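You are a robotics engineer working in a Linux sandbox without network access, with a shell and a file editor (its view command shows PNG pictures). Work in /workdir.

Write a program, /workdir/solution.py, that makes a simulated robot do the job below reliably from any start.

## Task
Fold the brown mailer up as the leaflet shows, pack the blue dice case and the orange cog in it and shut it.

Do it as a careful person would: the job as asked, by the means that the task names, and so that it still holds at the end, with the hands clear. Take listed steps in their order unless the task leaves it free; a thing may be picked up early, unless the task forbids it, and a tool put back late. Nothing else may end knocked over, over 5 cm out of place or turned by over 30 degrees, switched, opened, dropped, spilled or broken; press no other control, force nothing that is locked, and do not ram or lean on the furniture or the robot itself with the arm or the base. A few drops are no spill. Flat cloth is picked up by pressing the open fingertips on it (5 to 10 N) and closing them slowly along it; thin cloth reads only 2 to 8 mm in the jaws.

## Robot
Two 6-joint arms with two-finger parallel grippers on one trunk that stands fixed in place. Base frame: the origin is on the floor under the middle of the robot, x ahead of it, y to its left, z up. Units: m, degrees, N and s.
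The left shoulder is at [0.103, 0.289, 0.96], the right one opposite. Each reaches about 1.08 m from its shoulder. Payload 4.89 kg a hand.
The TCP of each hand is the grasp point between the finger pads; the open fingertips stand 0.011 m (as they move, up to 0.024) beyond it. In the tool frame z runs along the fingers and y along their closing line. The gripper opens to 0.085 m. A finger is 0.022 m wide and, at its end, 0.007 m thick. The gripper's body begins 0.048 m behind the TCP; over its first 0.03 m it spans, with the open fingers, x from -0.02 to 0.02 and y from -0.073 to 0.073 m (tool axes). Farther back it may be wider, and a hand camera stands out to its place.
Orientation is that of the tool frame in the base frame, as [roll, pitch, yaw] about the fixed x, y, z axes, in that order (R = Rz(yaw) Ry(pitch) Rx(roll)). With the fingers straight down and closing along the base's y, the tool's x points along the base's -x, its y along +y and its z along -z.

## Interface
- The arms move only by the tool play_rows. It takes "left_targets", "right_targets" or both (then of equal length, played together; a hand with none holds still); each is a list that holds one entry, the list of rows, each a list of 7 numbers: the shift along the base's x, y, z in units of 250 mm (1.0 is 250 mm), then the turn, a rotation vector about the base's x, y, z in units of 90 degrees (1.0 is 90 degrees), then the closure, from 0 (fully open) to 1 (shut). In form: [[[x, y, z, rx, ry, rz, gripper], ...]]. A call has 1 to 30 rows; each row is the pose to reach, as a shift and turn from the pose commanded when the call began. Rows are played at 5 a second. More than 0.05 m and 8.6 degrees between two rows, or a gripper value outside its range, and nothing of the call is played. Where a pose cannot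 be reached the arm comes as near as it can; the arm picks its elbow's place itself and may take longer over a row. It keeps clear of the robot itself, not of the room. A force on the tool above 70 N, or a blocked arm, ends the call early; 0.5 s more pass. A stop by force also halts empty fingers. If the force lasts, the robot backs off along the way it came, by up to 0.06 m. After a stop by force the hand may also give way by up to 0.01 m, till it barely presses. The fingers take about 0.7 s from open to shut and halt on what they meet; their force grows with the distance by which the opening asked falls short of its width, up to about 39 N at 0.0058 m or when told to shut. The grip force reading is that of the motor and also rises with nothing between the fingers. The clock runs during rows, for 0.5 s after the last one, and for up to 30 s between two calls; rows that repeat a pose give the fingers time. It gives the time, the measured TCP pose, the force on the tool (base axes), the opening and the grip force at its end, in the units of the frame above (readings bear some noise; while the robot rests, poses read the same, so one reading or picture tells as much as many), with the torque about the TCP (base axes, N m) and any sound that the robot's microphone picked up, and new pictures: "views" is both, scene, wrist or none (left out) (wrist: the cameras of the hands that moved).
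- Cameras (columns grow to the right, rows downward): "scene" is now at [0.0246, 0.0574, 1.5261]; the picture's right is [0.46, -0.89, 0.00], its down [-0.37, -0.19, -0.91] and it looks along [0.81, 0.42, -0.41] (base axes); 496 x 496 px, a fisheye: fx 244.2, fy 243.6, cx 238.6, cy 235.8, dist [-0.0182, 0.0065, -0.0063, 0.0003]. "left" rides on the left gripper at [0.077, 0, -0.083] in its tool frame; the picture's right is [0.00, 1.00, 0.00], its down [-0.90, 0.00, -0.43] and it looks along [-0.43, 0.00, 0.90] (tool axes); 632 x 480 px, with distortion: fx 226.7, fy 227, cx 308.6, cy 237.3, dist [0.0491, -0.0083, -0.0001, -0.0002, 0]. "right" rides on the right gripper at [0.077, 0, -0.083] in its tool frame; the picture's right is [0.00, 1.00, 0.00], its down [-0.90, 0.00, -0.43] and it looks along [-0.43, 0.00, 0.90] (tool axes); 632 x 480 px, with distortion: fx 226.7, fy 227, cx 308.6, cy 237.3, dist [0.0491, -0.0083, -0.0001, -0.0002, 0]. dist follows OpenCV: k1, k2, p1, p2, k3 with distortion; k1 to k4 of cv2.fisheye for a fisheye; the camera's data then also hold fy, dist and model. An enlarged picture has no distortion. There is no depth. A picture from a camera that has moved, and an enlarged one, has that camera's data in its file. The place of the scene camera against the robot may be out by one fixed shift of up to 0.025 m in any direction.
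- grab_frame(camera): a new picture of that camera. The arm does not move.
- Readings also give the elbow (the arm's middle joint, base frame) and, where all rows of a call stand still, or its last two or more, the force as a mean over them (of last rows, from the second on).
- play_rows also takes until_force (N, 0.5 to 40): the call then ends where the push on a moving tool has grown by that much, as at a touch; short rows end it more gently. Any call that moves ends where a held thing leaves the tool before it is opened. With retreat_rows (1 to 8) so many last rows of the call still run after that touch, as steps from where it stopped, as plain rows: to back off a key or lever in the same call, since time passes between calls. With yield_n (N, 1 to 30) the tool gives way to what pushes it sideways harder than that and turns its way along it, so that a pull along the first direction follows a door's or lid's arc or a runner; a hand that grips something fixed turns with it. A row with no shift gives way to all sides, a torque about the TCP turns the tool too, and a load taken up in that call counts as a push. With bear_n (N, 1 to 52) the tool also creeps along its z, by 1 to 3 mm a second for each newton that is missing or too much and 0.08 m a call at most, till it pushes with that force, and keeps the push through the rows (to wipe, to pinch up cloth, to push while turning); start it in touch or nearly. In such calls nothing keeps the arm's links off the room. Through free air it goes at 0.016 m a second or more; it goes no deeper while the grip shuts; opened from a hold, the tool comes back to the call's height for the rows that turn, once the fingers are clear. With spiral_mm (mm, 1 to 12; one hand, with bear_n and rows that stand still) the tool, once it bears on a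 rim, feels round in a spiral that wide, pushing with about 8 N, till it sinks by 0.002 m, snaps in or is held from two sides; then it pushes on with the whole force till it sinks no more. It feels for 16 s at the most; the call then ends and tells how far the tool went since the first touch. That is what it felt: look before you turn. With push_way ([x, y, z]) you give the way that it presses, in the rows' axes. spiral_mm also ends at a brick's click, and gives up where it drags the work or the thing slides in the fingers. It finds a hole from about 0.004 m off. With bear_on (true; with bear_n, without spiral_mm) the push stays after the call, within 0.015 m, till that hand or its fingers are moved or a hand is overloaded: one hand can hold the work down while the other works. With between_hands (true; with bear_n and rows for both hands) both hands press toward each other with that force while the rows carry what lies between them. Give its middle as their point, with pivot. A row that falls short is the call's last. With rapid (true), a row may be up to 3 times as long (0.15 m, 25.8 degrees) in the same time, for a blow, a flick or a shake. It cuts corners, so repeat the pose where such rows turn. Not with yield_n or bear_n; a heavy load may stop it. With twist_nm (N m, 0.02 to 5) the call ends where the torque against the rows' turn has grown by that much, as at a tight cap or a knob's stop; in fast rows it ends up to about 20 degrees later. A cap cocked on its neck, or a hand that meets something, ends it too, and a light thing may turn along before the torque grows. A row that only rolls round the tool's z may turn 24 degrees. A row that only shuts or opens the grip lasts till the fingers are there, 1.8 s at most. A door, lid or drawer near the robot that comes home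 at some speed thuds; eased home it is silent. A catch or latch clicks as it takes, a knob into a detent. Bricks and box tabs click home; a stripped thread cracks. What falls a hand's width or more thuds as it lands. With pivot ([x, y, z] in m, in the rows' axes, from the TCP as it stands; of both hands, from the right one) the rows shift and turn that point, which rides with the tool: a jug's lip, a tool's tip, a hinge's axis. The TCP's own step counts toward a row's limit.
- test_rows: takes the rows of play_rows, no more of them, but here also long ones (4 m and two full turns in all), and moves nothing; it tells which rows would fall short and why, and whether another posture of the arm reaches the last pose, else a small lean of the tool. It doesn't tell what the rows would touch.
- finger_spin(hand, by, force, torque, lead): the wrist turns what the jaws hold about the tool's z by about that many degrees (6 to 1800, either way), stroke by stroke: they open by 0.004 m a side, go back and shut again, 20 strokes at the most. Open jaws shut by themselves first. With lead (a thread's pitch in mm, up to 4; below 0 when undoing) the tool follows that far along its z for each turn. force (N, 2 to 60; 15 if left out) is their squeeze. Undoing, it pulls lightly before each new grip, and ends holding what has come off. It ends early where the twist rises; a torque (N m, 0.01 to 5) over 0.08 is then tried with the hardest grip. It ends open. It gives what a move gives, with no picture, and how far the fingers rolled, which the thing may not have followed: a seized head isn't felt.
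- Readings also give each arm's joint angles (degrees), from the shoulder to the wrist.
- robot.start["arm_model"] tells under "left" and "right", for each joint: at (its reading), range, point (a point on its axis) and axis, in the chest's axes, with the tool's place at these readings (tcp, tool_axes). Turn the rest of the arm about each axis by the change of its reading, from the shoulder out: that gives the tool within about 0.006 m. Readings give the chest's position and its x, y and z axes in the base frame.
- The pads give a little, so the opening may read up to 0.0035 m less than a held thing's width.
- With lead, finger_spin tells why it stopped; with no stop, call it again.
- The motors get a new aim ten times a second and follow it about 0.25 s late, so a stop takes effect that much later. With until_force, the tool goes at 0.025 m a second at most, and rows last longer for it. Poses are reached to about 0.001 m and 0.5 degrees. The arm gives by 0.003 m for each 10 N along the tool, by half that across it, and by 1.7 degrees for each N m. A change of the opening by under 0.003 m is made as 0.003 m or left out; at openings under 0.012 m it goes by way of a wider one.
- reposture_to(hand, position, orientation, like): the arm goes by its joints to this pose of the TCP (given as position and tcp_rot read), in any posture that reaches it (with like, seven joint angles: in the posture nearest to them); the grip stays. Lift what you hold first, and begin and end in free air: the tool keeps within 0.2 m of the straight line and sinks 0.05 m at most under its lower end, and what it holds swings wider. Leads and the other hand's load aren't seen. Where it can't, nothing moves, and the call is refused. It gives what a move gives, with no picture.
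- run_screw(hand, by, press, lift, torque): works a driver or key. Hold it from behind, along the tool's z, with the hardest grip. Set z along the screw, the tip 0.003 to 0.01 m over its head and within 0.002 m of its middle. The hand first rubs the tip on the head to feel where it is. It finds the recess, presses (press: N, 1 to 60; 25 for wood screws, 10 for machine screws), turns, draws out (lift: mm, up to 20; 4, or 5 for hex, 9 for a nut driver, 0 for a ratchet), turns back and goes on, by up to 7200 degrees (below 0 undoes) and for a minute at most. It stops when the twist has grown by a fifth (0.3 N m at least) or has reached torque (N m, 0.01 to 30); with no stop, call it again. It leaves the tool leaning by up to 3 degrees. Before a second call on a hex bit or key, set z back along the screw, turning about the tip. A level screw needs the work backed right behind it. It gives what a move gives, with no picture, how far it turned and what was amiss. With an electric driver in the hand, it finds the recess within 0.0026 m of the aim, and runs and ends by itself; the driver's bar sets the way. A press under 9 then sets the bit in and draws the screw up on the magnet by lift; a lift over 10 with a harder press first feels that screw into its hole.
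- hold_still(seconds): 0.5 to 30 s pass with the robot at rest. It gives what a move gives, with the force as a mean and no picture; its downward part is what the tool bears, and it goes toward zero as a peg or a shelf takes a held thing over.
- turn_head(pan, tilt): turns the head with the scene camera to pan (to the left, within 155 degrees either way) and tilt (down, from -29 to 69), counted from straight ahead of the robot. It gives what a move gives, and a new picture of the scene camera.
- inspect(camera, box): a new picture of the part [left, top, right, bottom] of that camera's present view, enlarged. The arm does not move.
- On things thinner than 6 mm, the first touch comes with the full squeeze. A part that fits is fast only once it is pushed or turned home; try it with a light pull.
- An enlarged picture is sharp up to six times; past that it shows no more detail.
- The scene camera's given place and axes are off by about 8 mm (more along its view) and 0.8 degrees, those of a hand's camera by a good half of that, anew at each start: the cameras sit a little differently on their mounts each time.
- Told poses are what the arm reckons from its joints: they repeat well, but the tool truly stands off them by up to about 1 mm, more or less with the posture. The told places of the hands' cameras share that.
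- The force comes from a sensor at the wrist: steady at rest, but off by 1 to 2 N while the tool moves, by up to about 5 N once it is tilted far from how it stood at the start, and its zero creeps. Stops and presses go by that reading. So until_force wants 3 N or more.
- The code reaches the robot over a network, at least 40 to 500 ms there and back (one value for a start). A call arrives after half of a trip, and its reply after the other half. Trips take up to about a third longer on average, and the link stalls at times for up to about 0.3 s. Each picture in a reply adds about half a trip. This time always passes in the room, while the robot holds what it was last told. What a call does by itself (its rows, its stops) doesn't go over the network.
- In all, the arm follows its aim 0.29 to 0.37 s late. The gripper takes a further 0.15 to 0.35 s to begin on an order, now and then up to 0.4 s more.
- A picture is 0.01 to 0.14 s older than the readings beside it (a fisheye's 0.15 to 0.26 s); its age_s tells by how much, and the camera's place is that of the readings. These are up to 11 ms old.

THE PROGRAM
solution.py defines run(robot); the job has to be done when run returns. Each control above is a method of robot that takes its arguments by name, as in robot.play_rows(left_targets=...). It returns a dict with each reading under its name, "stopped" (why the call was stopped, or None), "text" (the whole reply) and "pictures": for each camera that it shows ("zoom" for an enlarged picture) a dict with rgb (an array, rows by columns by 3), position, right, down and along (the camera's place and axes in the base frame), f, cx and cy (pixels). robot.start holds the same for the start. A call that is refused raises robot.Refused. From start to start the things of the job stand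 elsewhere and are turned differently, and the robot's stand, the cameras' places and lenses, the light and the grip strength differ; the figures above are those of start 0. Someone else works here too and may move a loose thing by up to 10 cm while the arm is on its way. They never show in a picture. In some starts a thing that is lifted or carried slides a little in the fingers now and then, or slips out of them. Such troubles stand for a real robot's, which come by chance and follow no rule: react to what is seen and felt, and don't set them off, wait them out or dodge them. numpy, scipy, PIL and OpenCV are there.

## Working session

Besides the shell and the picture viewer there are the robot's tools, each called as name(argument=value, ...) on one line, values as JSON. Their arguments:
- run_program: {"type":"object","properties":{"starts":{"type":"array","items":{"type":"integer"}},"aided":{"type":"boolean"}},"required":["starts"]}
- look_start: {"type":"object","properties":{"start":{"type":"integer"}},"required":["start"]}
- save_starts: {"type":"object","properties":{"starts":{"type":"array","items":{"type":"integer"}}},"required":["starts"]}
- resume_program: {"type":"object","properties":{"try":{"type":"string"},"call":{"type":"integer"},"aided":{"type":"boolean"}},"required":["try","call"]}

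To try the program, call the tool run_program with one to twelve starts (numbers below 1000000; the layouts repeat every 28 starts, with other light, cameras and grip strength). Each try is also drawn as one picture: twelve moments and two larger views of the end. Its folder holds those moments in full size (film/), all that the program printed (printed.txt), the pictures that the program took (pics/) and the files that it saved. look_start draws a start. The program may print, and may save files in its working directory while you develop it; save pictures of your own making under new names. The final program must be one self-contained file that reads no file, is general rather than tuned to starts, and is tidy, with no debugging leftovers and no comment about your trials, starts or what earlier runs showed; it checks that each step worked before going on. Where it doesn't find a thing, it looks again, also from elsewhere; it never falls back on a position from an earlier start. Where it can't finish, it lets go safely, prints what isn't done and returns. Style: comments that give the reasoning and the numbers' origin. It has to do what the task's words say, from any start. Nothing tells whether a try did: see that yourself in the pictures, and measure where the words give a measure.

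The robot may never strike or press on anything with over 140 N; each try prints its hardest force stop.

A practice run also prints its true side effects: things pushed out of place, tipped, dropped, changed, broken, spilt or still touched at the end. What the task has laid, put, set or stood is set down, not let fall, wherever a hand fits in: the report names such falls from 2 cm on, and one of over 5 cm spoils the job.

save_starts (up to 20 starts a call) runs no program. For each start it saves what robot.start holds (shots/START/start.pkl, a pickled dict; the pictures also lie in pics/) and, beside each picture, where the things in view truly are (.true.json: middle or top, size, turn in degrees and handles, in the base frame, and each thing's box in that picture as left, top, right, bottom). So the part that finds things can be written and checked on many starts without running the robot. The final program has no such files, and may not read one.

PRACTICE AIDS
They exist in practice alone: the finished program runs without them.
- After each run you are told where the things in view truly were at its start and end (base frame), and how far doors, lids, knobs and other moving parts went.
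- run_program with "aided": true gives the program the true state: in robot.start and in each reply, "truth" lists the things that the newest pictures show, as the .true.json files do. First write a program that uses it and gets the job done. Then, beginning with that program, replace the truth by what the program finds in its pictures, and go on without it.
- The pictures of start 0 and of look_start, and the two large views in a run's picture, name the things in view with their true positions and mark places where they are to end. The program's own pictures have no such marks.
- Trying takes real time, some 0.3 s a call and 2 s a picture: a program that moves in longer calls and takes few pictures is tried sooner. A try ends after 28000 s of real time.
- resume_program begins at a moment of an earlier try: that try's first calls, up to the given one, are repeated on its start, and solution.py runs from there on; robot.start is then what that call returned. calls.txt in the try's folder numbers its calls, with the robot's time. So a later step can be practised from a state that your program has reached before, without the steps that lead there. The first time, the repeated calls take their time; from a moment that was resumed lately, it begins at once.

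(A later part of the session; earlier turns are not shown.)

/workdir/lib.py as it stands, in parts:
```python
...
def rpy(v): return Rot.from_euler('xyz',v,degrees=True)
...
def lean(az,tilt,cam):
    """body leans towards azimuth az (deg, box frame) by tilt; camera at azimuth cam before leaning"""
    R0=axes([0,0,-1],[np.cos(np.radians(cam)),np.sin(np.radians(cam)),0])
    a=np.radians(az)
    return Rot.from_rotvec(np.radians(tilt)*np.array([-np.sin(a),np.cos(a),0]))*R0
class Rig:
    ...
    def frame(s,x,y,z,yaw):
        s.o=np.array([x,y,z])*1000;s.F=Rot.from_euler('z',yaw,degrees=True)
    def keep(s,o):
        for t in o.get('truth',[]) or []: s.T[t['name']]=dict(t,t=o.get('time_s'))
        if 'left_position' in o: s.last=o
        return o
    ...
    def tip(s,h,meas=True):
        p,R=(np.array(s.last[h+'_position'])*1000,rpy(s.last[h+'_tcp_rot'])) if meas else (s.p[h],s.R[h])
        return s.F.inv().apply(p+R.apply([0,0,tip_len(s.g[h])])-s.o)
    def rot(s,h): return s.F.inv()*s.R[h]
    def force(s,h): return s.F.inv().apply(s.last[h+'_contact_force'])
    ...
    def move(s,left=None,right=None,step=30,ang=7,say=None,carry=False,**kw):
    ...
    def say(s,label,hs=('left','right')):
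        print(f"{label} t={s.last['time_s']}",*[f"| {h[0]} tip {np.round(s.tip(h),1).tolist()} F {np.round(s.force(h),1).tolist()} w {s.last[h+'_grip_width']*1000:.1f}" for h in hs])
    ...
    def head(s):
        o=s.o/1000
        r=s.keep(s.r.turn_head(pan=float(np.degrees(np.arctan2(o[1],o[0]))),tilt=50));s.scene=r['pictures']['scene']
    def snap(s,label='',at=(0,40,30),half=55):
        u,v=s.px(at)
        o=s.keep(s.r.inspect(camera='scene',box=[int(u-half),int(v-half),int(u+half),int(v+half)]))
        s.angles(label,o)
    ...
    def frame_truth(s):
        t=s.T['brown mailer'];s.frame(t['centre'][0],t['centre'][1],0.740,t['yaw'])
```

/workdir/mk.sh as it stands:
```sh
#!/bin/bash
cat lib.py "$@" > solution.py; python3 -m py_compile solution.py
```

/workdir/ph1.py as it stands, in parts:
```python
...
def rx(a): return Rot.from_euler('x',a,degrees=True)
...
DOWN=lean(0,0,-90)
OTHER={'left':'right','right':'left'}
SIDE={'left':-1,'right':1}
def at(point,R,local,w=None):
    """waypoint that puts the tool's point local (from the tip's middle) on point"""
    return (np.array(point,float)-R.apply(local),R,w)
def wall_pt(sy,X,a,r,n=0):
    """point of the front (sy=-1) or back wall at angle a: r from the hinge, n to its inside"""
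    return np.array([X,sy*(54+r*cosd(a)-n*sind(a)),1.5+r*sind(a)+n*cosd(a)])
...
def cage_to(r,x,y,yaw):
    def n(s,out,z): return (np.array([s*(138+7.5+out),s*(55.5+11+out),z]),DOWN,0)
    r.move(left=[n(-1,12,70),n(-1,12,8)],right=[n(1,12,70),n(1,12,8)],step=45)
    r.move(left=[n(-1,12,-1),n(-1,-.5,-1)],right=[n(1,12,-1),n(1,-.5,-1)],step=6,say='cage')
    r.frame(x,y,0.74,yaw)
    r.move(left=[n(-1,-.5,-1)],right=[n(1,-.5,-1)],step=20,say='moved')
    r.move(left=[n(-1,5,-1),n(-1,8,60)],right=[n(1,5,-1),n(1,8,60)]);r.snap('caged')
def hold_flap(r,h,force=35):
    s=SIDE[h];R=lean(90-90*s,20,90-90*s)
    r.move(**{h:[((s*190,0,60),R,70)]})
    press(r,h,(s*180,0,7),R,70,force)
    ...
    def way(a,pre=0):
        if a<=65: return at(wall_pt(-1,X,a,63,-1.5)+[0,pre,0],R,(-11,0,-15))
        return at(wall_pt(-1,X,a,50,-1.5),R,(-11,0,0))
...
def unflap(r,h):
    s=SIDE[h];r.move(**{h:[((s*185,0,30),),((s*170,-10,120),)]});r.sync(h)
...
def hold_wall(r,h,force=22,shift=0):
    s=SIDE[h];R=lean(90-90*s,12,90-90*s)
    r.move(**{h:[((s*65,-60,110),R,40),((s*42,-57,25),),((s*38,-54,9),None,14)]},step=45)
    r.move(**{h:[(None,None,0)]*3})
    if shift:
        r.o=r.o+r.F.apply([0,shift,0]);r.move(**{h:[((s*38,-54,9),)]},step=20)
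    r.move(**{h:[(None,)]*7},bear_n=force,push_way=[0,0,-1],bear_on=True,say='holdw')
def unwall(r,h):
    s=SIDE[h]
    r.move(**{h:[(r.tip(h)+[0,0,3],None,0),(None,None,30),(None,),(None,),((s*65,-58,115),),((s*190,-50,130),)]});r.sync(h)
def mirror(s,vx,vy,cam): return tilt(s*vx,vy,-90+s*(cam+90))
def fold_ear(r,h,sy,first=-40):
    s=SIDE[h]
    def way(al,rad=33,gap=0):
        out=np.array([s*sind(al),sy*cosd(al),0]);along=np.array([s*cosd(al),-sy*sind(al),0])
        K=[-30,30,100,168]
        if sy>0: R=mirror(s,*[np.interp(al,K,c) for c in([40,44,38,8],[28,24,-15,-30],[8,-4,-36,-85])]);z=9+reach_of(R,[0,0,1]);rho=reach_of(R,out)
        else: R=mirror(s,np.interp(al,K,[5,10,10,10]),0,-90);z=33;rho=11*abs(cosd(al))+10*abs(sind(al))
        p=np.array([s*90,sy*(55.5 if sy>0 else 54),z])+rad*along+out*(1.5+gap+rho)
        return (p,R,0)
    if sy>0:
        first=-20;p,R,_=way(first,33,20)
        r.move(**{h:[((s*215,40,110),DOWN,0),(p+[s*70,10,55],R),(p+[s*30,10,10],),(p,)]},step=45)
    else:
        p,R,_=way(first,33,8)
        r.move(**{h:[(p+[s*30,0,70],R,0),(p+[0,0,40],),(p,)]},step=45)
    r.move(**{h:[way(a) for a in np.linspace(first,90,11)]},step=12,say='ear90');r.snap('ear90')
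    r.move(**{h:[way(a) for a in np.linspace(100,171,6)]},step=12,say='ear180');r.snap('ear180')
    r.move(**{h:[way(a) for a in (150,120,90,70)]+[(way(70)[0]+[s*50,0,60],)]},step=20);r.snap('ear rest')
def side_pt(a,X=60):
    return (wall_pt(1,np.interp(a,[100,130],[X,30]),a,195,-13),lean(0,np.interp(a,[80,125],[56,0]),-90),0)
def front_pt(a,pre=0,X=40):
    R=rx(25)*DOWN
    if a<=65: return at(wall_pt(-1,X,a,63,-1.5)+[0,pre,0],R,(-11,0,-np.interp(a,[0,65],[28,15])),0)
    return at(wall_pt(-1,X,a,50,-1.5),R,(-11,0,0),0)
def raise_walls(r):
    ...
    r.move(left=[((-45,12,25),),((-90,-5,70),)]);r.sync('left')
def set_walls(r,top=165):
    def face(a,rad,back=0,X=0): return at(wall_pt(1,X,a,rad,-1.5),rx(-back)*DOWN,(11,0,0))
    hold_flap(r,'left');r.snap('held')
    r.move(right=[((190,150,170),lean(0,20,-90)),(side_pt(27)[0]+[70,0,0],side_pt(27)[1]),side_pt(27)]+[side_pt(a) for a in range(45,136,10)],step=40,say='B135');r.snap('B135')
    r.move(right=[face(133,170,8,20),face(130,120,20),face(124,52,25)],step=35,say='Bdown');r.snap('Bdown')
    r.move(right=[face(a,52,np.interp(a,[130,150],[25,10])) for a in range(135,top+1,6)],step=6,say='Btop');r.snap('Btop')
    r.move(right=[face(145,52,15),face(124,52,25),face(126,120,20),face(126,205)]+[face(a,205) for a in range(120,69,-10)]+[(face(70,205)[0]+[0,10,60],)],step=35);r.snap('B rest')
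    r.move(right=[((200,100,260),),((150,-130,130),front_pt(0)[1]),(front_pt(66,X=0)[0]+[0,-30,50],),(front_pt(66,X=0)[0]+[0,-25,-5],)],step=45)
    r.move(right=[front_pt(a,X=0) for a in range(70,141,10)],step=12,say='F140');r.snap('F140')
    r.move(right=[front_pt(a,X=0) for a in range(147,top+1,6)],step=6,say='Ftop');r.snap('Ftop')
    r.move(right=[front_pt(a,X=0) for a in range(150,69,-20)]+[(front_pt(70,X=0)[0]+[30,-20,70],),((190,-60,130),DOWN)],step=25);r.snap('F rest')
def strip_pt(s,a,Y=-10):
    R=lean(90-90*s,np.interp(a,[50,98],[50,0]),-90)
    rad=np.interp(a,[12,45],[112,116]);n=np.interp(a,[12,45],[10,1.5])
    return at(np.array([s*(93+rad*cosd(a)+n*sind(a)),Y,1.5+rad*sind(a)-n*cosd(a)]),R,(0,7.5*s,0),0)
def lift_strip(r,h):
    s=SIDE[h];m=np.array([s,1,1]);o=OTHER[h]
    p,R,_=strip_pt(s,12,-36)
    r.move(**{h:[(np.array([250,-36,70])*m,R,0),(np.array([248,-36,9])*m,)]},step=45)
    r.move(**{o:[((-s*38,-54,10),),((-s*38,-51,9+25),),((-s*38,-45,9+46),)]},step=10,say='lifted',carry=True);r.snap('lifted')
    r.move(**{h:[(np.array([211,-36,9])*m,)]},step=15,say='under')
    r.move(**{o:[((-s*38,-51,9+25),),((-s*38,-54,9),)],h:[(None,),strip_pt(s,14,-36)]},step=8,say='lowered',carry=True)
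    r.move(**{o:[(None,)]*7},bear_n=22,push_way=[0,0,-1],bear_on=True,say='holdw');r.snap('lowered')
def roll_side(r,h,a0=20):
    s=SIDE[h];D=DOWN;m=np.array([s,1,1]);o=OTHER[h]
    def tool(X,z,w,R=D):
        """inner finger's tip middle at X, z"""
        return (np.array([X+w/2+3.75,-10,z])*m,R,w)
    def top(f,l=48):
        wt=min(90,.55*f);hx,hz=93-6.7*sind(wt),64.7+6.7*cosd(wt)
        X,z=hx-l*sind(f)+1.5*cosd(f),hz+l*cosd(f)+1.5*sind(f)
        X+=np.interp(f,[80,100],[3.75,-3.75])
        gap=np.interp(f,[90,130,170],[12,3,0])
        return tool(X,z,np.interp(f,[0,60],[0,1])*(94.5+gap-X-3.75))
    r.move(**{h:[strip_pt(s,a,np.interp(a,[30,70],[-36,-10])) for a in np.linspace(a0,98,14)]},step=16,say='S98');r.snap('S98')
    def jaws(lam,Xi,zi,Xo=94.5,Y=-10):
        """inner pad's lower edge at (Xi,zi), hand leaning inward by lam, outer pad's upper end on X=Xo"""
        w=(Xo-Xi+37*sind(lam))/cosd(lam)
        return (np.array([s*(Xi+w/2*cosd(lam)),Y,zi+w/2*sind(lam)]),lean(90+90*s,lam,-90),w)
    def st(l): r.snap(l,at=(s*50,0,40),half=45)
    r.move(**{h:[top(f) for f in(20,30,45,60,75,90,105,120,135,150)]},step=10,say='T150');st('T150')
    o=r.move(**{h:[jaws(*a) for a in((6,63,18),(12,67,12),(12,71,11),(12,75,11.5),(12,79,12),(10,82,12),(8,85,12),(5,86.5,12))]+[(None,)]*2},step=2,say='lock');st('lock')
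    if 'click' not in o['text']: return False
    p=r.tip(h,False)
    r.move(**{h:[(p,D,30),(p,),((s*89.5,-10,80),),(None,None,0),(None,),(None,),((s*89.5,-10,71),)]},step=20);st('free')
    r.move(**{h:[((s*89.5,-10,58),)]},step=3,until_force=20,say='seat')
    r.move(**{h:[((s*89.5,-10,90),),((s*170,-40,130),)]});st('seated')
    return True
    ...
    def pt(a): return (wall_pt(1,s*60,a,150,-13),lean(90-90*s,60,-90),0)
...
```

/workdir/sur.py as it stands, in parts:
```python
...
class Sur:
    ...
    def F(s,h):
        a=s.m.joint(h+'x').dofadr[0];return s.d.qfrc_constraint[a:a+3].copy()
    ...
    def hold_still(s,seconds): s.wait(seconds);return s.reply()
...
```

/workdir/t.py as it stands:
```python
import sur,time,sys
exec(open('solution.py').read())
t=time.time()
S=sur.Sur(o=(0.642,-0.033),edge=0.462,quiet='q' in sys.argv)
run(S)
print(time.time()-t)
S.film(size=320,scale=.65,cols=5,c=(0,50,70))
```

```bash
cd /workdir
python3 - <<'EOF'
s=open('ph1.py').read()
a=s.index("def set_walls(r");b=s.index("def strip_pt")
s=s[:a]+'''def wall_angle(r,h,sy):
    R=r.F.inv()*rpy(r.last[h+'_tcp_rot']);p=r.tip(h)+R.apply([11*sy,0,0]);y,z=sy*p[1]-54,p[2]-1.5
    return np.degrees(np.arctan2(z,y)-np.arcsin(1.5/np.hypot(y,z)))+1
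def crease(r,h,sy,pt,goal=157):
    a=166
    r.move(**{h:[pt(b) for b in(147,153,159,a)]+[(None,)]*8},step=6)
    for i in range(4):
        got=wall_angle(r,h,sy);print('  wall at',round(got,1),np.round(r.force(h),1));r.snap()
        if got>goal-2: break
        a+=min(6,(goal-got)*.6);r.move(**{h:[pt(a)]+[(None,)]*5})
    r.keep(r.r.hold_still(seconds=3));print('  wall at',round(wall_angle(r,h,sy),1));r.snap('top')
def set_walls(r):
    def face(a,rad,back=0,X=0): return at(wall_pt(1,X,a,rad,-1.5),rx(-back)*DOWN,(11,0,0))
    hold_flap(r,'left');r.snap('held')
    r.move(right=[((190,150,170),lean(0,20,-90)),(side_pt(27)[0]+[70,0,0],side_pt(27)[1]),side_pt(27)]+[side_pt(a) for a in range(45,136,10)],step=40,say='B135');r.snap('B135')
    r.move(right=[face(133,170,8,20),face(130,120,20),face(124,52,25)],step=35,say='Bdown')
    r.move(right=[face(a,52,np.interp(a,[130,150],[25,10])) for a in (130,136,142)],step=6)
    crease(r,'right',1,lambda a:face(a,52,10))
    r.move(right=[face(145,52,15),face(124,52,25),face(126,120,20),face(126,205)]+[face(a,205) for a in range(120,79,-10)]+[(face(80,205)[0]+[0,10,60],)],step=35);r.snap('B rest')
    r.move(right=[((200,100,260),),((150,-130,130),front_pt(0)[1]),(front_pt(66,X=0)[0]+[0,-35,50],),(front_pt(66,X=0)[0]+[0,-35,-8],)],step=45)
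    r.move(right=[front_pt(a,X=0) for a in range(70,141,10)],step=12,say='F140')
    crease(r,'right',-1,lambda a:front_pt(a,X=0))
    r.move(right=[front_pt(a,X=0) for a in range(150,69,-20)]+[(front_pt(70,X=0)[0]+[30,-20,70],),((190,-60,130),DOWN)],step=25);r.snap('F rest')
'''+s[b:]
s=s.replace("def fold_ear(r,h,sy,first=-40):","def fold_ear(r,h,sy,first=-55):")
s=s.replace("first=-20;p,R,_=way(first,33,20)","p,R,_=way(first,33,10)")
s=s.replace("(p+[s*70,10,55],R),(p+[s*30,10,10],),(p,)]","(p+[s*90,25,55],R),(p+[s*40,25,10],),(p+[0,10,0],),(p,)]")
s=s.replace("r.move(**{h:[way(a) for a in np.linspace(100,171,6)]},step=12,say='ear180')","r.move(**{h:[way(a) for a in np.linspace(100,165,6)]+[(None,)]*10},step=12,say='ear180')")
open('ph1.py','w').write(s)
EOF
cat > e3.py <<'EOF'
def run(robot):
    r=Rig(robot);r.frame_truth();r.head()
    cage_to(r,EDGE+0.057,-0.06,-90);raise_walls(r);set_walls(r);unflap(r,'left')
    r.frame_truth();r.frame(r.o[0]/1000,r.o[1]/1000,.74,-90);hold_wall(r,'left',shift=60);r.snap('held');fold_ear(r,'right',1);fold_ear(r,'right',-1)
    hold_wall(r,'right');unwall(r,'left');fold_ear(r,'left',1);fold_ear(r,'left',-1)
    lift_strip(r,'left')
    if not roll_side(r,'left'): return
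    hold_wall(r,'left');unwall(r,'right');lift_strip(r,'right')
    if not roll_side(r,'right'): return
    unwall(r,'left');r.snap('walls');print(r.o,r.F.as_euler('xyz',degrees=True))
EDGE=0.462
EOF
./mk.sh ph1.py e3.py; timeout 500 python3 t.py 2>&1 | cut -c1-230 | tail -150 | grep -v "~ *$" | tail -110
```

```text
      ~ FW/l.pad+:35 FW/l.pad-:22 floor/l.pad+:36
holdw t=89.4 | l tip [-38.0, -54.4, 5.2] F [0.4, -3.3, 21.4] w 2.7
  # held BW=84 FW=90 LBE=-41 LFE=-40 RBE=-41 RFE=-40 [([1.0, -1.0, 2.0], np.float64(-90.2), 0.1)]
      ~ FW/l.pad+:31 FW/l.pad-:21 floor/l.pad+:36
      ~ FW/l.pad+:26 FW/l.pad-:21 RBE/ROW:16 RBE/floor:3 RBE/r.fin+:13 RBE/r.pad+:9 floor/l.pad+:29
ear90 t=98.2 | r tip [103.0, 23.0, 17.5] F [2.9, 1.1, 1.5] w -0.2
  # ear90 BW=93 FW=90 LBE=-41 LFE=-40 RBE=90 RFE=-40 [([1.0, -2.0, 2.0], np.float64(-90.6), 0.1)]
      ~ FW/l.pad+:25 FW/l.pad-:21 RBE/floor:2 RBE/r.pad+:4 floor/l.pad+:24
ear180 t=102.9 | r tip [61.5, 34.9, 15.3] F [0.9, -2.1, -0.5] w -0.0
  # ear180 BW=80 FW=90 LBE=-41 LFE=-40 RBE=163 RFE=-40 [([1.0, -1.0, 2.0], np.float64(-90.1), 0.1)]
      ~ FW/l.pad+:19 FW/l.pad-:20 RBE/r.pad+:2 floor/l.pad+:24
  # ear rest BW=84 FW=90 LBE=-41 LFE=-40 RBE=87 RFE=-40 [([1.0, -1.0, 2.0], np.float64(-90.1), 0.1)]
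      ~ FW/l.pad+:19 FW/l.pad-:20 floor/l.pad+:22
      ~ FW/l.pad+:33 FW/l.pad-:22 RFE/r.fin+:5 RFE/r.fin-:0 RFE/r.pad+:5 RFE/r.pad-:3 floor/l.pad+:28
ear90 t=112.2 | r tip [102.8, -21.4, 33.1] F [3.1, -1.3, -0.1] w -0.2
  # ear90 BW=84 FW=90 LBE=-41 LFE=-40 RBE=87 RFE=92 [([0.0, -0.0, 2.0], np.float64(-89.8), 0.1)]
      ~ FW/l.pad+:29 FW/l.pad-:24 RFE/r.fin+:3 RFE/r.pad+:4 floor/l.pad+:36
ear180 t=115.9 | r tip [62.2, -30.4, 32.8] F [0.9, 1.9, 0.1] w -0.0
  # ear180 BW=84 FW=90 LBE=-41 LFE=-40 RBE=87 RFE=159 [([1.0, -2.0, 2.0], np.float64(-90.7), 0.1)]
      ~ FW/l.pad+:20 FW/l.pad-:21 RFE/r.fin+:2 RFE/r.pad+:2 floor/l.pad+:25
  # ear rest BW=84 FW=90 LBE=-41 LFE=-40 RBE=87 RFE=86 [([1.0, -2.0, 2.0], np.float64(-90.7), 0.1)]
      ~ FW/l.pad+:27 FW/l.pad-:22 floor/l.pad+:24
      ~ FW/l.pad+:26 FW/l.pad-:21 FW/r.pad+:21 FW/r.pad-:18 floor/l.pad+:30
      ~ FW/l.pad+:20 FW/l.pad-:21 FW/r.pad+:21 FW/r.pad-:18 floor/l.pad+:23
holdw t=124.7 | r tip [38.0, -54.9, 8.3] F [0.1, -3.1, 21.7] w 2.9
      ~ FW/l.pad+:21 FW/l.pad-:19 FW/r.pad+:20 FW/r.pad-:22 floor/l.pad+:19 floor/r.pad-:14
      ~ FW/r.pad+:20 FW/r.pad-:19 floor/r.pad-:14
      ~ FW/r.pad+:20 FW/r.pad-:19 floor/r.pad-:14
      ~ FW/r.pad+:22 FW/r.pad-:30 LBE/floor:1 LBE/l.fin-:3 LBE/l.pad-:3 RBE/ROW:1 RBE/floor:1 floor/r.pad-:22
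ear90 t=138.9 | l tip [-103.1, 23.1, 17.4] F [-2.9, 1.3, 1.0] w -0.1
  # ear90 BW=93 FW=90 LBE=88 LFE=-40 RBE=87 RFE=86 [([-0.0, -1.0, 2.0], np.float64(-89.5), 0.1)]
      ~ FW/r.pad+:22 FW/r.pad-:32 LBE/l.pad-:4 RBE/floor:0 floor/r.pad-:21
ear180 t=143.6 | l tip [-61.4, 34.9, 15.6] F [-0.6, -1.9, 1.1] w -0.0
  # ear180 BW=76 FW=90 LBE=157 LFE=-40 RBE=87 RFE=86 [([1.0, 0.0, 2.0], np.float64(-90.8), 0.1)]
      ~ FW/r.pad+:20 FW/r.pad-:32 LBE/l.pad-:2 floor/r.pad-:22
  # ear rest BW=84 FW=90 LBE=86 LFE=-40 RBE=87 RFE=86 [([1.0, -0.0, 2.0], np.float64(-90.0), 0.1)]
      ~ FW/r.pad+:20 FW/r.pad-:28 floor/r.pad-:15
      ~ FW/r.pad+:20 FW/r.pad-:27 LFE/l.fin-:4 LFE/l.pad+:2 LFE/l.pad-:4 floor/r.pad-:16
ear90 t=152.9 | l tip [-102.7, -21.6, 33.1] F [-3.3, -1.9, 0.6] w -0.2
  # ear90 BW=84 FW=90 LBE=86 LFE=89 RBE=87 RFE=86 [([2.0, 1.0, 2.0], np.float64(-90.8), 0.1)]
      ~ FW/r.pad+:23 FW/r.pad-:32 LFE/l.fin-:5 LFE/l.pad-:4 floor/r.pad-:25
ear180 t=156.6 | l tip [-62.2, -30.4, 33.0] F [-0.8, 2.1, -0.0] w -0.1
  # ear180 BW=84 FW=90 LBE=86 LFE=158 RBE=87 RFE=86 [([1.0, -2.0, 2.0], np.float64(-90.0), 0.1)]
      ~ FW/r.pad+:22 FW/r.pad-:20 LFE/l.fin-:2 LFE/l.pad-:2 floor/r.pad-:24
  # ear rest BW=84 FW=90 LBE=86 LFE=86 RBE=87 RFE=86 [([1.0, -2.0, 2.0], np.float64(-90.0), 0.1)]
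      ~ FW/r.pad+:22 FW/r.pad-:20 floor/r.pad-:23
      ~ FW/r.pad+:22 FW/r.pad-:20 floor/r.pad-:12
lifted t=162.9 | r tip [38.0, -45.5, 56.2] F [-0.6, -2.9, -1.9] w 2.0
  # lifted BW=82 FW=71 LBE=86 LFE=86 RBE=87 RFE=86 [([0.0, 6.0, 37.0], np.float64(-90.1), 19.0)]
      ~ FW/r.pad+:19 FW/r.pad-:19 floor/r.pad-:14
under t=164.0 | l tip [-211.0, -36.0, 9.0] F [0.0, 0.0, 0.0] w -0.0
      ~ FW/r.pad+:19 FW/r.pad-:34 LIW/l.fin-:1 LIW/l.fol-:1 floor/r.pad-:28
lowered t=165.9 | l tip [-209.2, -36.0, 13.6] F [-0.4, -0.0, -0.3] w -0.0 | r tip [38.2, -53.9, 9.7] F [0.4, 0.1, 1.0] w 2.8
      ~ FW/r.pad+:20 FW/r.pad-:31 LIW/l.fin-:2 floor/r.pad-:37
holdw t=167.8 | r tip [37.5, -54.4, 5.2] F [-1.8, -1.5, 22.0] w 2.9
  # lowered BW=84 FW=90 LBE=86 LFE=86 LIW=6 LOW=11 LWT=6 RBE=87 RFE=86 [([0.0, -0.0, 2.0], np.float64(-89.9), 0.1)]
      ~ FW/r.pad+:20 FW/r.pad-:19 LBE/LOW:1 LFE/LOW:2 LIW/l.fin-:2 floor/r.pad-:30
S98 t=171.1 | l tip [-86.8, -10.2, 116.7] F [-2.4, -0.3, 0.4] w -0.2
  # S98 BW=84 FW=90 LBE=90 LFE=90 LIW=10 LOW=90 LWT=11 RBE=87 RFE=86 [([1.0, -0.0, 2.0], np.float64(-90.0), 0.1)]
      ~ FW/r.pad+:20 FW/r.pad-:19 LBE/LIW:2 LBE/LOW:3 LFE/LOW:4 LIW/l.fin-:3 LIW/l.pad-:4 LOW/l.pad+:4 floor/r.pad-:25
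T150 t=174.8 | l tip [-77.9, -10.1, 26.0] F [1.5, -0.2, 3.2] w 35.1
  # T150 BW=85 FW=90 LBE=90 LFE=90 LIW=48 LOW=88 LWT=100 RBE=87 RFE=86 [([1.0, -0.0, 2.0], np.float64(-90.0), 0.1)]
      ~ FW/r.pad+:20 FW/r.pad-:20 LBE/LIW:3 LBE/LOW:4 LFE/LIW:3 LFE/LOW:5 LIW/l.pad-:13 LOW/l.fol+:1 LOW/l.pad+:11 LOW/l.spr+:8 floor/r.pad-:25
   ! ['heard: click, click']
lock t=178.7 | l tip [-90.9, -10.1, 13.4] F [2.7, -0.7, 3.3] w 12.1
  # lock BW=84 FW=90 LBE=90 LFE=90 LIW=92 LOW=90 LWT=89 RBE=87 RFE=86 [([1.0, -0.0, 2.0], np.float64(-90.0), 0.1)]
      ~ FW/r.pad+:20 FW/r.pad-:19 LBE/LOW:0 floor/r.pad-:26
  # free BW=85 FW=90 LBE=90 LFE=90 LIW=92 LOW=90 LWT=88 RBE=87 RFE=86 [([1.0, -0.0, 2.0], np.float64(-90.0), 0.1)]
      ~ FW/r.pad+:20 FW/r.pad-:19 LBE/LOW:0 LFE/LOW:0 LWT/l.pad+:7 LWT/l.pad-:12 floor/r.pad-:25
   ! ['the force on the tool changed by as much as was asked']
seat t=182.6 | l tip [-89.4, -10.4, 66.5] F [0.1, -0.8, 1.1] w 0.0
      ~ FW/r.pad+:20 FW/r.pad-:19 LBE/LOW:0 LFE/LOW:0 floor/r.pad-:25
  # seated BW=85 FW=90 LBE=90 LFE=90 LIW=92 LOW=90 LWT=88 RBE=87 RFE=86 [([1.0, -0.0, 2.0], np.float64(-90.0), 0.1)]
      ~ FW/r.pad+:19 FW/r.pad-:19 LBE/LOW:0 LFE/LOW:1 floor/r.pad-:26
      ~ FW/l.pad+:19 FW/l.pad-:20 FW/r.pad+:20 FW/r.pad-:20 LBE/LOW:0 LFE/LOW:0 floor/r.pad-:25
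      ~ FW/l.pad+:19 FW/l.pad-:20 FW/r.pad+:20 FW/r.pad-:20 LBE/LOW:0 LFE/LOW:0 floor/r.pad-:23
holdw t=190.8 | l tip [-38.0, -54.3, 7.9] F [-0.1, -1.2, 21.8] w 2.9
      ~ FW/l.pad+:19 FW/l.pad-:20 FW/r.pad+:20 FW/r.pad-:19 LBE/LOW:0 LFE/LOW:0 floor/r.pad-:20
      ~ FW/l.pad+:19 FW/l.pad-:19 LBE/LOW:0 LFE/LOW:0 floor/l.pad+:15
      ~ FW/l.pad+:19 FW/l.pad-:19 LBE/LOW:1 LFE/LOW:0 LFE/LWT:10 floor/l.pad+:14
lifted t=199.7 | l tip [-38.0, -45.1, 56.2] F [-0.0, -0.0, -0.6] w 2.9
  # lifted BW=82 FW=79 LBE=90 LFE=90 LIW=92 LOW=90 LWT=88 RBE=87 RFE=86 [([1.0, 8.0, 42.0], np.float64(-89.9), 11.1)]
      ~ FW/l.pad+:19 FW/l.pad-:19 LBE/LOW:0 LFE/LOW:1 LFE/LWT:13
under t=200.8 | r tip [211.0, -36.0, 9.0] F [0.0, 0.0, 0.0] w 0.0
      ~ FW/l.pad+:19 FW/l.pad-:19 LBE/LOW:1 LFE/LOW:4 LFE/LWT:8 RIW/r.fin+:1
lowered t=202.7 | l tip [-38.3, -53.9, 9.4] F [-1.0, 0.1, 0.4] w 2.9 | r tip [209.4, -36.0, 13.5] F [0.9, 0.0, -0.6] w -0.1
      ~ FW/l.pad+:24 FW/l.pad-:20 LBE/LOW:0 LFE/LOW:1 RIW/r.fin+:2 floor/l.pad+:36
holdw t=204.6 | l tip [-37.7, -54.1, 5.2] F [1.1, -0.8, 22.0] w 2.9
  # lowered BW=85 FW=90 LBE=90 LFE=90 LIW=92 LOW=90 LWT=88 RBE=87 RFE=86 RIW=6 ROW=11 RWT=6 [([1.0, -0.0, 2.0], np.float64(-90.0), 0.1)]
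      ~ FW/l.pad+:23 FW/l.pad-:19 LBE/LOW:0 LFE/LOW:1 RBE/ROW:1 RFE/ROW:3 RIW/r.fin+:2 floor/l.pad+:31
S98 t=207.9 | r tip [86.8, -10.1, 116.8] F [2.4, -1.2, 0.7] w -0.2
  # S98 BW=85 FW=90 LBE=90 LFE=90 LIW=92 LOW=90 LWT=88 RBE=90 RFE=90 RIW=10 ROW=90 RWT=12 [([1.0, -0.0, 2.0], np.float64(-90.0), 0.1)]
      ~ FW/l.pad+:24 FW/l.pad-:19 LBE/LOW:0 LFE/LOW:0 RBE/ROW:2 RFE/ROW:4 RIW/r.fin+:3 RIW/r.pad+:5 ROW/r.pad-:6 floor/l.pad+:28
T150 t=211.6 | r tip [78.4, -10.1, 26.1] F [-0.1, -1.4, 4.0] w 35.3
  # T150 BW=85 FW=90 LBE=90 LFE=90 LIW=92 LOW=90 LWT=88 RBE=90 RFE=90 RIW=46 ROW=89 RWT=100 [([1.0, -0.0, 2.0], np.float64(-90.0), 0.1)]
      ~ FW/l.pad+:21 FW/l.pad-:22 LBE/LOW:0 LFE/LOW:1 RBE/RIW:1 RBE/ROW:3 RFE/RIW:3 RFE/ROW:6 RIW/r.pad+:11 ROW/r.fol-:6 ROW/r.pad-:14 ROW/r.spr-:9 floor/l.pad+:28
   ! ['heard: click, click']
lock t=215.5 | r tip [92.3, -10.0, 14.1] F [0.9, 1.2, 2.3] w 12.1
  # lock BW=85 FW=90 LBE=90 LFE=90 LIW=92 LOW=90 LWT=88 RBE=90 RFE=90 RIW=92 ROW=90 RWT=89 [([1.0, -0.0, 2.0], np.float64(-90.0), 0.1)]
      ~ FW/l.pad+:27 FW/l.pad-:19 LBE/LOW:0 LFE/LOW:1 RFE/ROW:0 floor/l.pad+:28
  # free BW=85 FW=90 LBE=90 LFE=90 LIW=92 LOW=90 LWT=88 RBE=90 RFE=90 RIW=92 ROW=90 RWT=88 [([1.0, -0.0, 2.0], np.float64(-90.0), 0.1)]
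      ~ FW/l.pad+:19 FW/l.pad-:19 LBE/LOW:0 LFE/LOW:1 RBE/ROW:0 RFE/ROW:0 RWT/r.pad+:10 RWT/r.pad-:11 floor/l.pad+:28
   ! ['the force on the tool changed by as much as was asked']
seat t=219.5 | r tip [89.3, -10.3, 66.5] F [0.0, 0.0, 0.0] w 0.0
      ~ FW/l.pad+:26 FW/l.pad-:22 LBE/LOW:1 LFE/LOW:1 RFE/ROW:1 floor/l.pad+:28
  # seated BW=85 FW=90 LBE=90 LFE=90 LIW=92 LOW=90 LWT=88 RBE=90 RFE=90 RIW=92 ROW=90 RWT=88 [([1.0, -0.0, 2.0], np.float64(-90.0), 0.1)]
      ~ FW/l.pad+:18 FW/l.pad-:19 LFE/LOW:0 floor/l.pad+:25
  # walls BW=84 FW=86 LBE=90 LFE=90 LIW=92 LOW=90 LWT=88 RBE=90 RFE=90 RIW=92 ROW=90 RWT=88 [([1.0, -0.0, 2.0], np.float64(-89.9), 0.0)]
[579.94228091 -59.03158141 740.        ] [  0.   0. -90.]
52.067325830459595
```

```bash
cd /workdir; python3 - <<'EOF'
s=open('ph1.py').read()
a=s.index("def lift_strip(r,h):");b=s.index("def roll_side")
s=s[:a]+'''def lift_strip(r,h):
    s=SIDE[h];m=np.array([s,1,1]);o=OTHER[h]
    p,R,_=strip_pt(s,12,-36);Ro=r.rot(o);c=np.array([0,55,0])
    def pitched(a): return (c+rx(-a).apply(np.array([-s*38,-54,6])-c),rx(-a)*Ro)
    r.move(**{h:[(np.array([250,-36,70])*m,R,0),(np.array([248,-36,9])*m,)]},step=45)
    r.move(**{o:[pitched(a) for a in(0,6,12,18,25)]},step=12,say='lifted',carry=True);r.snap('lifted')
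    r.move(**{h:[(np.array([211,-36,9])*m,)]},step=15,say='under')
    r.move(**{o:[pitched(a) for a in(18,12,6,0)],h:[(None,),(None,),(None,),strip_pt(s,14,-36)]},step=12,say='lowered',carry=True)
    r.move(**{o:[(None,)]*7},bear_n=22,push_way=[0,0,-1],bear_on=True,say='holdw');r.snap('lowered')
'''+s[b:]
open('ph1.py','w').write(s)
EOF
./mk.sh ph1.py e3.py; timeout 500 python3 t.py q 2>&1 | cut -c1-200 | grep -E "lifted|lowered|walls|rror"
```

```text
lifted t=162.5 | r tip [38.0, -41.7, 52.9] F [-0.3, -0.1, 0.1] w 2.9
  # lifted BW=81 FW=89 LBE=86 LFE=86 RBE=87 RFE=86 [([1.0, 5.0, 26.0], np.float64(-90.1), 26.0)]
lowered t=165.1 | l tip [-209.5, -36.0, 13.4] F [-1.1, -0.1, -0.7] w -0.1 | r tip [38.4, -54.0, 6.9] F [0.9, -0.1, 2.5] w 2.9
  # lowered BW=84 FW=90 LBE=86 LFE=86 LIW=6 LOW=11 LWT=6 RBE=87 RFE=86 [([1.0, -1.0, 2.0], np.float64(-89.7), 0.1)]
lifted t=198.6 | l tip [-38.0, -41.3, 52.9] F [0.1, 0.1, 0.0] w 2.9
  # lifted BW=81 FW=89 LBE=90 LFE=90 LIW=92 LOW=90 LWT=88 RBE=87 RFE=86 [([1.0, 6.0, 26.0], np.float64(-89.9), 26.3)]
lowered t=201.2 | l tip [-38.3, -53.9, 7.3] F [-0.8, 0.4, 3.3] w 2.9 | r tip [209.4, -36.1, 13.5] F [1.1, -0.2, -0.7] w -0.1
  # lowered BW=84 FW=90 LBE=90 LFE=90 LIW=92 LOW=90 LWT=88 RBE=87 RFE=86 RIW=6 ROW=11 RWT=7 [([1.0, -1.0, 2.0], np.float64(-90.2), 0.1)]
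  # walls BW=84 FW=86 LBE=90 LFE=90 LIW=92 LOW=90 LWT=88 RBE=90 RFE=90 RIW=92 ROW=90 RWT=88 [([1.0, 0.0, 2.0], np.float64(-90.0), 0.0)]
```

run_program(starts=[5], aided=true)

```text
start 5: the program ran to its end; ended at 228 s after 106 calls; force stops 0; side effects: pm box front is still touched; pm box left inner is still touched; picture: runs/023_start5/film.png
truly, at the start (base frame, m): brown mailer middle [0.642, -0.033, 0.741], turned -90.0 degrees; blue dice case middle [0.807, -0.295, 0.749], turned -178.0 degrees; brown mailer inside top [0.646, -0.033, 0.743], turned -90.0 degrees; orange cog middle [0.825, 0.233, 0.748], turned 151.0 degrees; brown mailer right inner wall middle [0.641, -0.227, 0.741], turned to 0.0 degrees (shut 90.0, open 0.0); brown mailer right wall top middle [0.641, -0.193, 0.741], turned to 0.0 degrees (shut 90.0, open 0.0); brown mailer right back ear middle [0.726, -0.147, 0.741], turned to 0.0 degrees (shut 90.0, open 0.0); brown mailer right outer wall middle [0.641, -0.158, 0.741], turned to -0.0 degrees (shut 90.0, open 0.0); brown mailer right lid wing middle [0.811, -0.138, 0.741], turned to 0.0 degrees (shut 90.0, open 0.0); brown mailer right front ear middle [0.557, -0.146, 0.741], turned to -0.0 degrees (shut 90.0, open 0.0); brown mailer left inner wall middle [0.642, 0.161, 0.741], turned to 0.0 degrees (shut 90.0, open 0.0); brown mailer left wall top middle [0.642, 0.127, 0.741], turned to 0.0 degrees (shut 90.0, open 0.0); brown mailer left outer wall middle [0.642, 0.092, 0.741], turned to -0.0 degrees (shut 90.0, open 0.0); brown mailer left front ear middle [0.558, 0.081, 0.741], turned to -0.0 degrees (shut 90.0, open 0.0); brown mailer left back ear middle [0.726, 0.081, 0.741], turned to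 0.0 degrees (shut 90.0, open 0.0); brown mailer back wall middle [0.727, -0.033, 0.741], turned to -0.0 degrees (shut 90.0, open 0.0)
truly, at the end (base frame, m): brown mailer middle [0.581, -0.062, 0.741], turned -91.0 degrees; blue dice case middle [0.807, -0.295, 0.749], turned -178.0 degrees; brown mailer inside top [0.585, -0.062, 0.743], turned -91.0 degrees; orange cog middle [0.825, 0.233, 0.748], turned 151.0 degrees; brown mailer left inner wall middle [0.583, 0.025, 0.775], turned to 101.0 degrees (shut 90.0, open 0.0); brown mailer left outer wall middle [0.583, 0.031, 0.773], turned to 89.7 degrees (shut 90.0, open 0.0); brown mailer left front ear middle [0.552, 0.028, 0.772], turned to 89.5 degrees (shut 90.0, open 0.0); brown mailer left wall top middle [0.583, 0.028, 0.805], turned to 79.3 degrees (shut 90.0, open 0.0); brown mailer front wall middle [0.527, -0.061, 0.773], turned to 89.5 degrees (shut 90.0, open 0.0); brown mailer left back ear middle [0.616, 0.027, 0.774], turned to 89.5 degrees (shut 90.0, open 0.0); brown mailer right front ear middle [0.549, -0.151, 0.772], turned to 91.6 degrees (shut 90.0, open 0.0); brown mailer right back ear middle [0.613, -0.152, 0.774], turned to 91.6 degrees (shut 90.0, open 0.0); brown mailer right outer wall middle [0.579, -0.187, 0.742], turned to 0.1 degrees (shut 90.0, open 0.0); brown mailer left lid wing middle [0.649, 0.042, 0.857], turned to 0.0 degrees (shut 90.0, open 0.0); brown mailer back wall middle [0.639, -0.063, 0.773], turned to 84.2 degrees (shut 90.0, open 0.0); brown mailer right wall top middle [0.579, -0.222, 0.742], turned to 0.0 degrees (shut 90.0, open 0.0)
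truly, parts that move: brown mailer right inner wall turns from 90 (shut) to 0 (open) degrees: 0 at the start, 0 to 0 on the way, -0 at the end; brown mailer right wall top turns from 90 (shut) to 0 (open) degrees: 0 at the start, 0 to 0 on the way, 0 at the end; brown mailer right back ear turns from 90 (shut) to 0 (open) degrees: 0 at the start, -73.5 to 162.8 on the way, 91.6 at the end; brown mailer right outer wall turns from 90 (shut) to 0 (open) degrees: -0 at the start, -0 to 0.1 on the way, 0.1 at the end; brown mailer right lid wing turns from 90 (shut) to 0 (open) degrees: 0 at the start, 0 to 0 on the way, 0 at the end; brown mailer right front ear turns from 90 (shut) to 0 (open) degrees: -0 at the start, -73.8 to 163.4 on the way, 91.6 at the end; brown mailer left inner wall turns from 90 (shut) to 0 (open) degrees: 0 at the start, 0 to 101.2 on the way, 101 at the end; brown mailer left wall top turns from 90 (shut) to 0 (open) degrees: 0 at the start, -0.4 to 89.6 on the way, 79.3 at the end
r180 BW=82 FW=90 LFE=-39 RBE=163 RFE=-39 [([2.0, -0.0, 2.0], -90.0, 0)]
  # ear rest BW=82 FW=90 LBE=-38 LFE=-39 RBE=92 RFE=-39 [([2.0, -0.0, 2.0], -90.0, 0)]
ear90 t=142.8 | r tip [101.8, -20.5, 33.9] F [2.8, -1.3, -0.6] w 0.0
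  # ear90 BW=82 FW=90 LBE=-38 LFE=-39 RBE=92 RFE=95 [([2.0, 1.0, 2.0], -90.0, 0)]
ear180 t=147.2 | r tip [62.4, -30.9, 34.1] F [1.4, 0.3, -0.6] w 0.0
  # ear180 BW=82 FW=90 LBE=-38 LFE=-39 RBE=92 RFE=163 [([2.0, 1.0, 2.0], -90.0, 0)]
  # ear rest BW=82 FW=90 LBE=-38 LFE=-39 RBE=92 RFE=92 [([2.0, 1.0, 2.0], -90.0, 0)]
holdw t=159.5 | r tip [38.2, -53.3, 9.4] F [2.7, -5.6, 23.6] w 2.8
ear90 t=176.8 | l tip [-101.0, 23.2, 16.5] F [-0.6, 0.5, 1.4] w 0.0
  # ear90 BW=92 FW=90 LBE=86 LFE=-39 RBE=92 RFE=92 [([2.0, 1.0, 2.0], -90.0, 0)]
ear180 t=182.2 | l tip [-60.6, 35.7, 14.6] F [-1.4, 0.0, 0.2] w 0.0
  # ear180 BW=84 FW=90 LBE=160 LFE=-39 RBE=92 RFE=92 [([2.0, 1.0, 2.0], -90.0, 0)]
  # ear rest BW=83 FW=90 LBE=90 LFE=-39 RBE=92 RFE=92 [([2.0, 1.0, 2.0], -90.0, 0)]
ear90 t=193.4 | l tip [-101.1, -20.6, 32.6] F [-0.8, 2.0, 1.0] w 0.0
  # ear90 BW=83 FW=90 LBE=90 LFE=88 RBE=92 RFE=92 [([2.0, 1.0, 2.0], -90.0, 0)]
ear180 t=198.7 | l tip [-61.7, -31.1, 33.3] F [-0.4, 0.9, 0.1] w 0.0
  # ear180 BW=83 FW=90 LBE=90 LFE=164 RBE=92 RFE=92 [([2.0, 1.0, 2.0], -90.0, 0)]
  # ear rest BW=83 FW=90 LBE=90 LFE=94 RBE=92 RFE=92 [([2.0, 1.0, 2.0], -90.0, 0)]
lifted t=207.4 | r tip [39.2, -44.4, 52.7] F [0.7, -0.1, -0.5] w 2.8
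  # lifted BW=83 FW=91 LBE=90 LFE=94 RBE=92 RFE=92 [([3.0, 2.0, 24.0], -90.0, 24)]
under t=209.2 | l tip [-210.7, -35.6, 8.2] F [0.1, 0.6, 1.3] w 0.0
lowered t=211.1 | l tip [-209.1, -35.8, 13.5] F [-0.2, 1.0, 1.2] w 0.0 | r tip [38.3, -53.8, 9.3] F [2.0, 0.3, 6.5] w 3.2
holdw t=213.4 | r tip [38.3, -53.7, 9.3] F [2.1, -3.2, 22.8] w 3.2
  # lowered BW=83 FW=90 LBE=90 LFE=94 LIW=6 LOW=11 LWT=6 RBE=92 RFE=92 [([3.0, 1.0, 2.0], -91.0, 0)]
S98 t=217.4 | l tip [-85.4, -9.8, 117.0] F [-1.7, 0.9, 0.3] w 0.0
  # S98 BW=83 FW=90 LBE=90 LFE=94 LIW=8 LOW=90 LWT=9 RBE=92 RFE=92 [([3.0, 1.0, 2.0], -91.0, 0)]
T150 t=221.9 | l tip [-78.0, -10.1, 25.5] F [0.8, 0.8, 2.3] w 34.7
  # T150 BW=84 FW=90 LBE=90 LFE=94 LIW=60 LOW=90 LWT=90 RBE=92 RFE=92 [([3.0, 1.0, 1.0], -91.0, 0)]
   ! ['stopped in row 17 (left hand): the held thing left the tool; the commanded pose is now the measured one']
lock t=228.0 | l tip [-89.5, -9.5, 14.4] F [5.1, 0.4, 2.8] w 12.3
  # lock BW=84 FW=90 LBE=90 LFE=90 LIW=101 LOW=90 LWT=79 RBE=92 RFE=92 [([3.0, 1.0, 1.0], -91.0, 0)]
```

```bash
cd /workdir; tail -5 runs/023_start5/calls.txt; grep -E "wall at|rest|# top|# held" runs/023_start5/printed.txt | head -20 | cut -c1-150; cat > e7.py <<'EOF'
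def run(robot):
    r=Rig(robot);r.frame(0.579,-0.060,0.74,-90);r.head();r.say('at');h='left';s=-1
    r.g['left']=11.5
    def st(l): r.snap(l,at=(s*50,0,40),half=45)
    st('')
    p=r.tip(h,False)
    for dz in(1,2,3,4):
        o=r.move(left=[(p-[0,0,dz],)],say='down');st('')
        if 'click' in o['text']: break
EOF
./mk.sh ph1.py e7.py
```

```text
102 221.9 s play_rows
103 222.1 s inspect
104 226.9 s play_rows
105 228.0 s play_rows
106 228.3 s inspect
  # held BW=11 L=8 [([-0.0, -2.0, 2.0], -89.0, 0)]
  # held BW=30 FW=60 [([-1.0, -2.0, 2.0], -88.0, 0)]
  wall at 150.1 [ 4.2  7.  25.7]
  wall at 155.7 [ 3.6  2.7 23.9]
  wall at 160.7
  # top BW=161 FW=52 LBE=-74 L=-1 RBE=-74 [([-1.0, -3.0, 1.0], -89.0, 0)]
  # B rest BW=97 FW=52 LBE=-38 L=2 RBE=-38 TF=0 [([-1.0, -3.0, 2.0], -89.0, 0)]
  wall at 151.1 [ 0.4 -4.1 24. ]
  wall at 156.5 [ 0.9  0.2 21.8]
  wall at 158.1
  # top BW=96 FW=161 LBE=-38 LFE=-74 L=2 RBE=-38 RFE=-74 [([-1.0, 1.0, 1.0], -88.0, 0)]
  # F rest BW=96 LBE=-38 LFE=-39 RFE=-39 [([-1.0, 1.0, 2.0], -88.0, 0)]
  # held BW=90 FW=90 LBE=-38 LFE=-39 RFE=-39 [([2.0, -0.0, 2.0], -90.0, 0)]
  # ear rest BW=82 FW=90 LBE=-38 LFE=-39 RBE=92 RFE=-39 [([2.0, -0.0, 2.0], -90.0, 0)]
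  # ear rest BW=82 FW=90 LBE=-38 LFE=-39 RBE=92 RFE=92 [([2.0, 1.0, 2.0], -90.0, 0)]
  # ear rest BW=83 FW=90 LBE=90 LFE=-39 RBE=92 RFE=92 [([2.0, 1.0, 2.0], -90.0, 0)]
  # ear rest BW=83 FW=90 LBE=90 LFE=94 RBE=92 RFE=92 [([2.0, 1.0, 2.0], -90.0, 0)]
```

resume_program(try="023_start5", call=105, aided=true)

```text
start 5: the program ran to its end; ended at 231 s after 4 calls; force stops 0; side effects: pm box front is still touched; pm box left inner is still touched; picture: runs/024_start5/film.png
truly, at the start (base frame, m): brown mailer middle [0.642, -0.033, 0.741], turned -90.0 degrees; blue dice case middle [0.807, -0.295, 0.749], turned -178.0 degrees; brown mailer inside top [0.646, -0.033, 0.743], turned -90.0 degrees; orange cog middle [0.825, 0.233, 0.748], turned 151.0 degrees; brown mailer right inner wall middle [0.641, -0.227, 0.741], turned to 0.0 degrees (shut 90.0, open 0.0); brown mailer right wall top middle [0.641, -0.193, 0.741], turned to 0.0 degrees (shut 90.0, open 0.0); brown mailer right back ear middle [0.726, -0.147, 0.741], turned to 0.0 degrees (shut 90.0, open 0.0); brown mailer right outer wall middle [0.641, -0.158, 0.741], turned to -0.0 degrees (shut 90.0, open 0.0); brown mailer right lid wing middle [0.811, -0.138, 0.741], turned to 0.0 degrees (shut 90.0, open 0.0); brown mailer right front ear middle [0.557, -0.146, 0.741], turned to -0.0 degrees (shut 90.0, open 0.0); brown mailer left inner wall middle [0.642, 0.161, 0.741], turned to 0.0 degrees (shut 90.0, open 0.0); brown mailer left wall top middle [0.642, 0.127, 0.741], turned to 0.0 degrees (shut 90.0, open 0.0); brown mailer left outer wall middle [0.642, 0.092, 0.741], turned to -0.0 degrees (shut 90.0, open 0.0); brown mailer left front ear middle [0.558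, 0.081, 0.741], turned to -0.0 degrees (shut 90.0, open 0.0); brown mailer left back ear middle [0.726, 0.081, 0.741], turned to 0.0 degrees (shut 90.0, open 0.0); brown mailer back wall middle [0.727, -0.033, 0.741], turned to -0.0 degrees (shut 90.0, open 0.0)
truly, at the end (base frame, m): brown mailer middle [0.581, -0.062, 0.741], turned -91.0 degrees; blue dice case middle [0.807, -0.295, 0.749], turned -178.0 degrees; brown mailer inside top [0.585, -0.062, 0.743], turned -91.0 degrees; orange cog middle [0.825, 0.233, 0.748], turned 151.0 degrees; brown mailer left inner wall middle [0.583, 0.025, 0.775], turned to 100.2 degrees (shut 90.0, open 0.0); brown mailer left outer wall middle [0.583, 0.031, 0.773], turned to 89.7 degrees (shut 90.0, open 0.0); brown mailer left front ear middle [0.552, 0.028, 0.772], turned to 89.5 degrees (shut 90.0, open 0.0); brown mailer left wall top middle [0.583, 0.028, 0.805], turned to 80.1 degrees (shut 90.0, open 0.0); brown mailer front wall middle [0.527, -0.061, 0.773], turned to 89.5 degrees (shut 90.0, open 0.0); brown mailer left back ear middle [0.614, 0.027, 0.773], turned to 89.5 degrees (shut 90.0, open 0.0); brown mailer right front ear middle [0.549, -0.151, 0.772], turned to 91.6 degrees (shut 90.0, open 0.0); brown mailer right back ear middle [0.611, -0.152, 0.773], turned to 91.6 degrees (shut 90.0, open 0.0); brown mailer right outer wall middle [0.579, -0.187, 0.742], turned to 0.1 degrees (shut 90.0, open 0.0); brown mailer left lid wing middle [0.642, 0.042, 0.857], turned to 0.0 degrees (shut 90.0, open 0.0); brown mailer back wall middle [0.637, -0.063, 0.773], turned to 87.6 degrees (shut 90.0, open 0.0); brown mailer right wall top middle [0.579, -0.222, 0.742], turned to 0.0 degrees (shut 90.0,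 open 0.0)
truly, parts that move: brown mailer right inner wall turns from 90 (shut) to 0 (open) degrees: 0 at the start, 0 to 0 on the way, -0 at the end; brown mailer right wall top turns from 90 (shut) to 0 (open) degrees: 0 at the start, 0 to 0 on the way, 0 at the end; brown mailer right back ear turns from 90 (shut) to 0 (open) degrees: 0 at the start, -73.5 to 162.8 on the way, 91.6 at the end; brown mailer right outer wall turns from 90 (shut) to 0 (open) degrees: -0 at the start, -0 to 0.1 on the way, 0.1 at the end; brown mailer right lid wing turns from 90 (shut) to 0 (open) degrees: 0 at the start, 0 to 0 on the way, 0 at the end; brown mailer right front ear turns from 90 (shut) to 0 (open) degrees: -0 at the start, -73.8 to 163.4 on the way, 91.6 at the end; brown mailer left inner wall turns from 90 (shut) to 0 (open) degrees: 0 at the start, 0 to 101.2 on the way, 100.2 at the end; brown mailer left wall top turns from 90 (shut) to 0 (open) degrees: 0 at the start, -0.4 to 89.6 on the way, 80.1 at the end
at t=229.3 | l tip [-90.5, -8.4, 14.3] F [4.9, 0.2, 2.4] w 12.3 | r tip [36.8, -52.5, 8.9] F [1.8, -2.5, 22.4] w 3.2
  #  BW=84 FW=90 LBE=90 LFE=90 LIW=101 LOW=90 LWT=80 RBE=92 RFE=92 [([2.0, 2.0, 1.0], -91.0, 0)]
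   ! ['heard: click, click']
down t=230.9 | l tip [-90.6, -8.6, 13.8] F [5.1, -0.0, 3.8] w 12.3
  #  BW=86 FW=90 LBE=90 LFE=90 LIW=100 LOW=90 LWT=80 RBE=92 RFE=92 [([2.0, 2.0, 1.0], -91.0, 0)]
```

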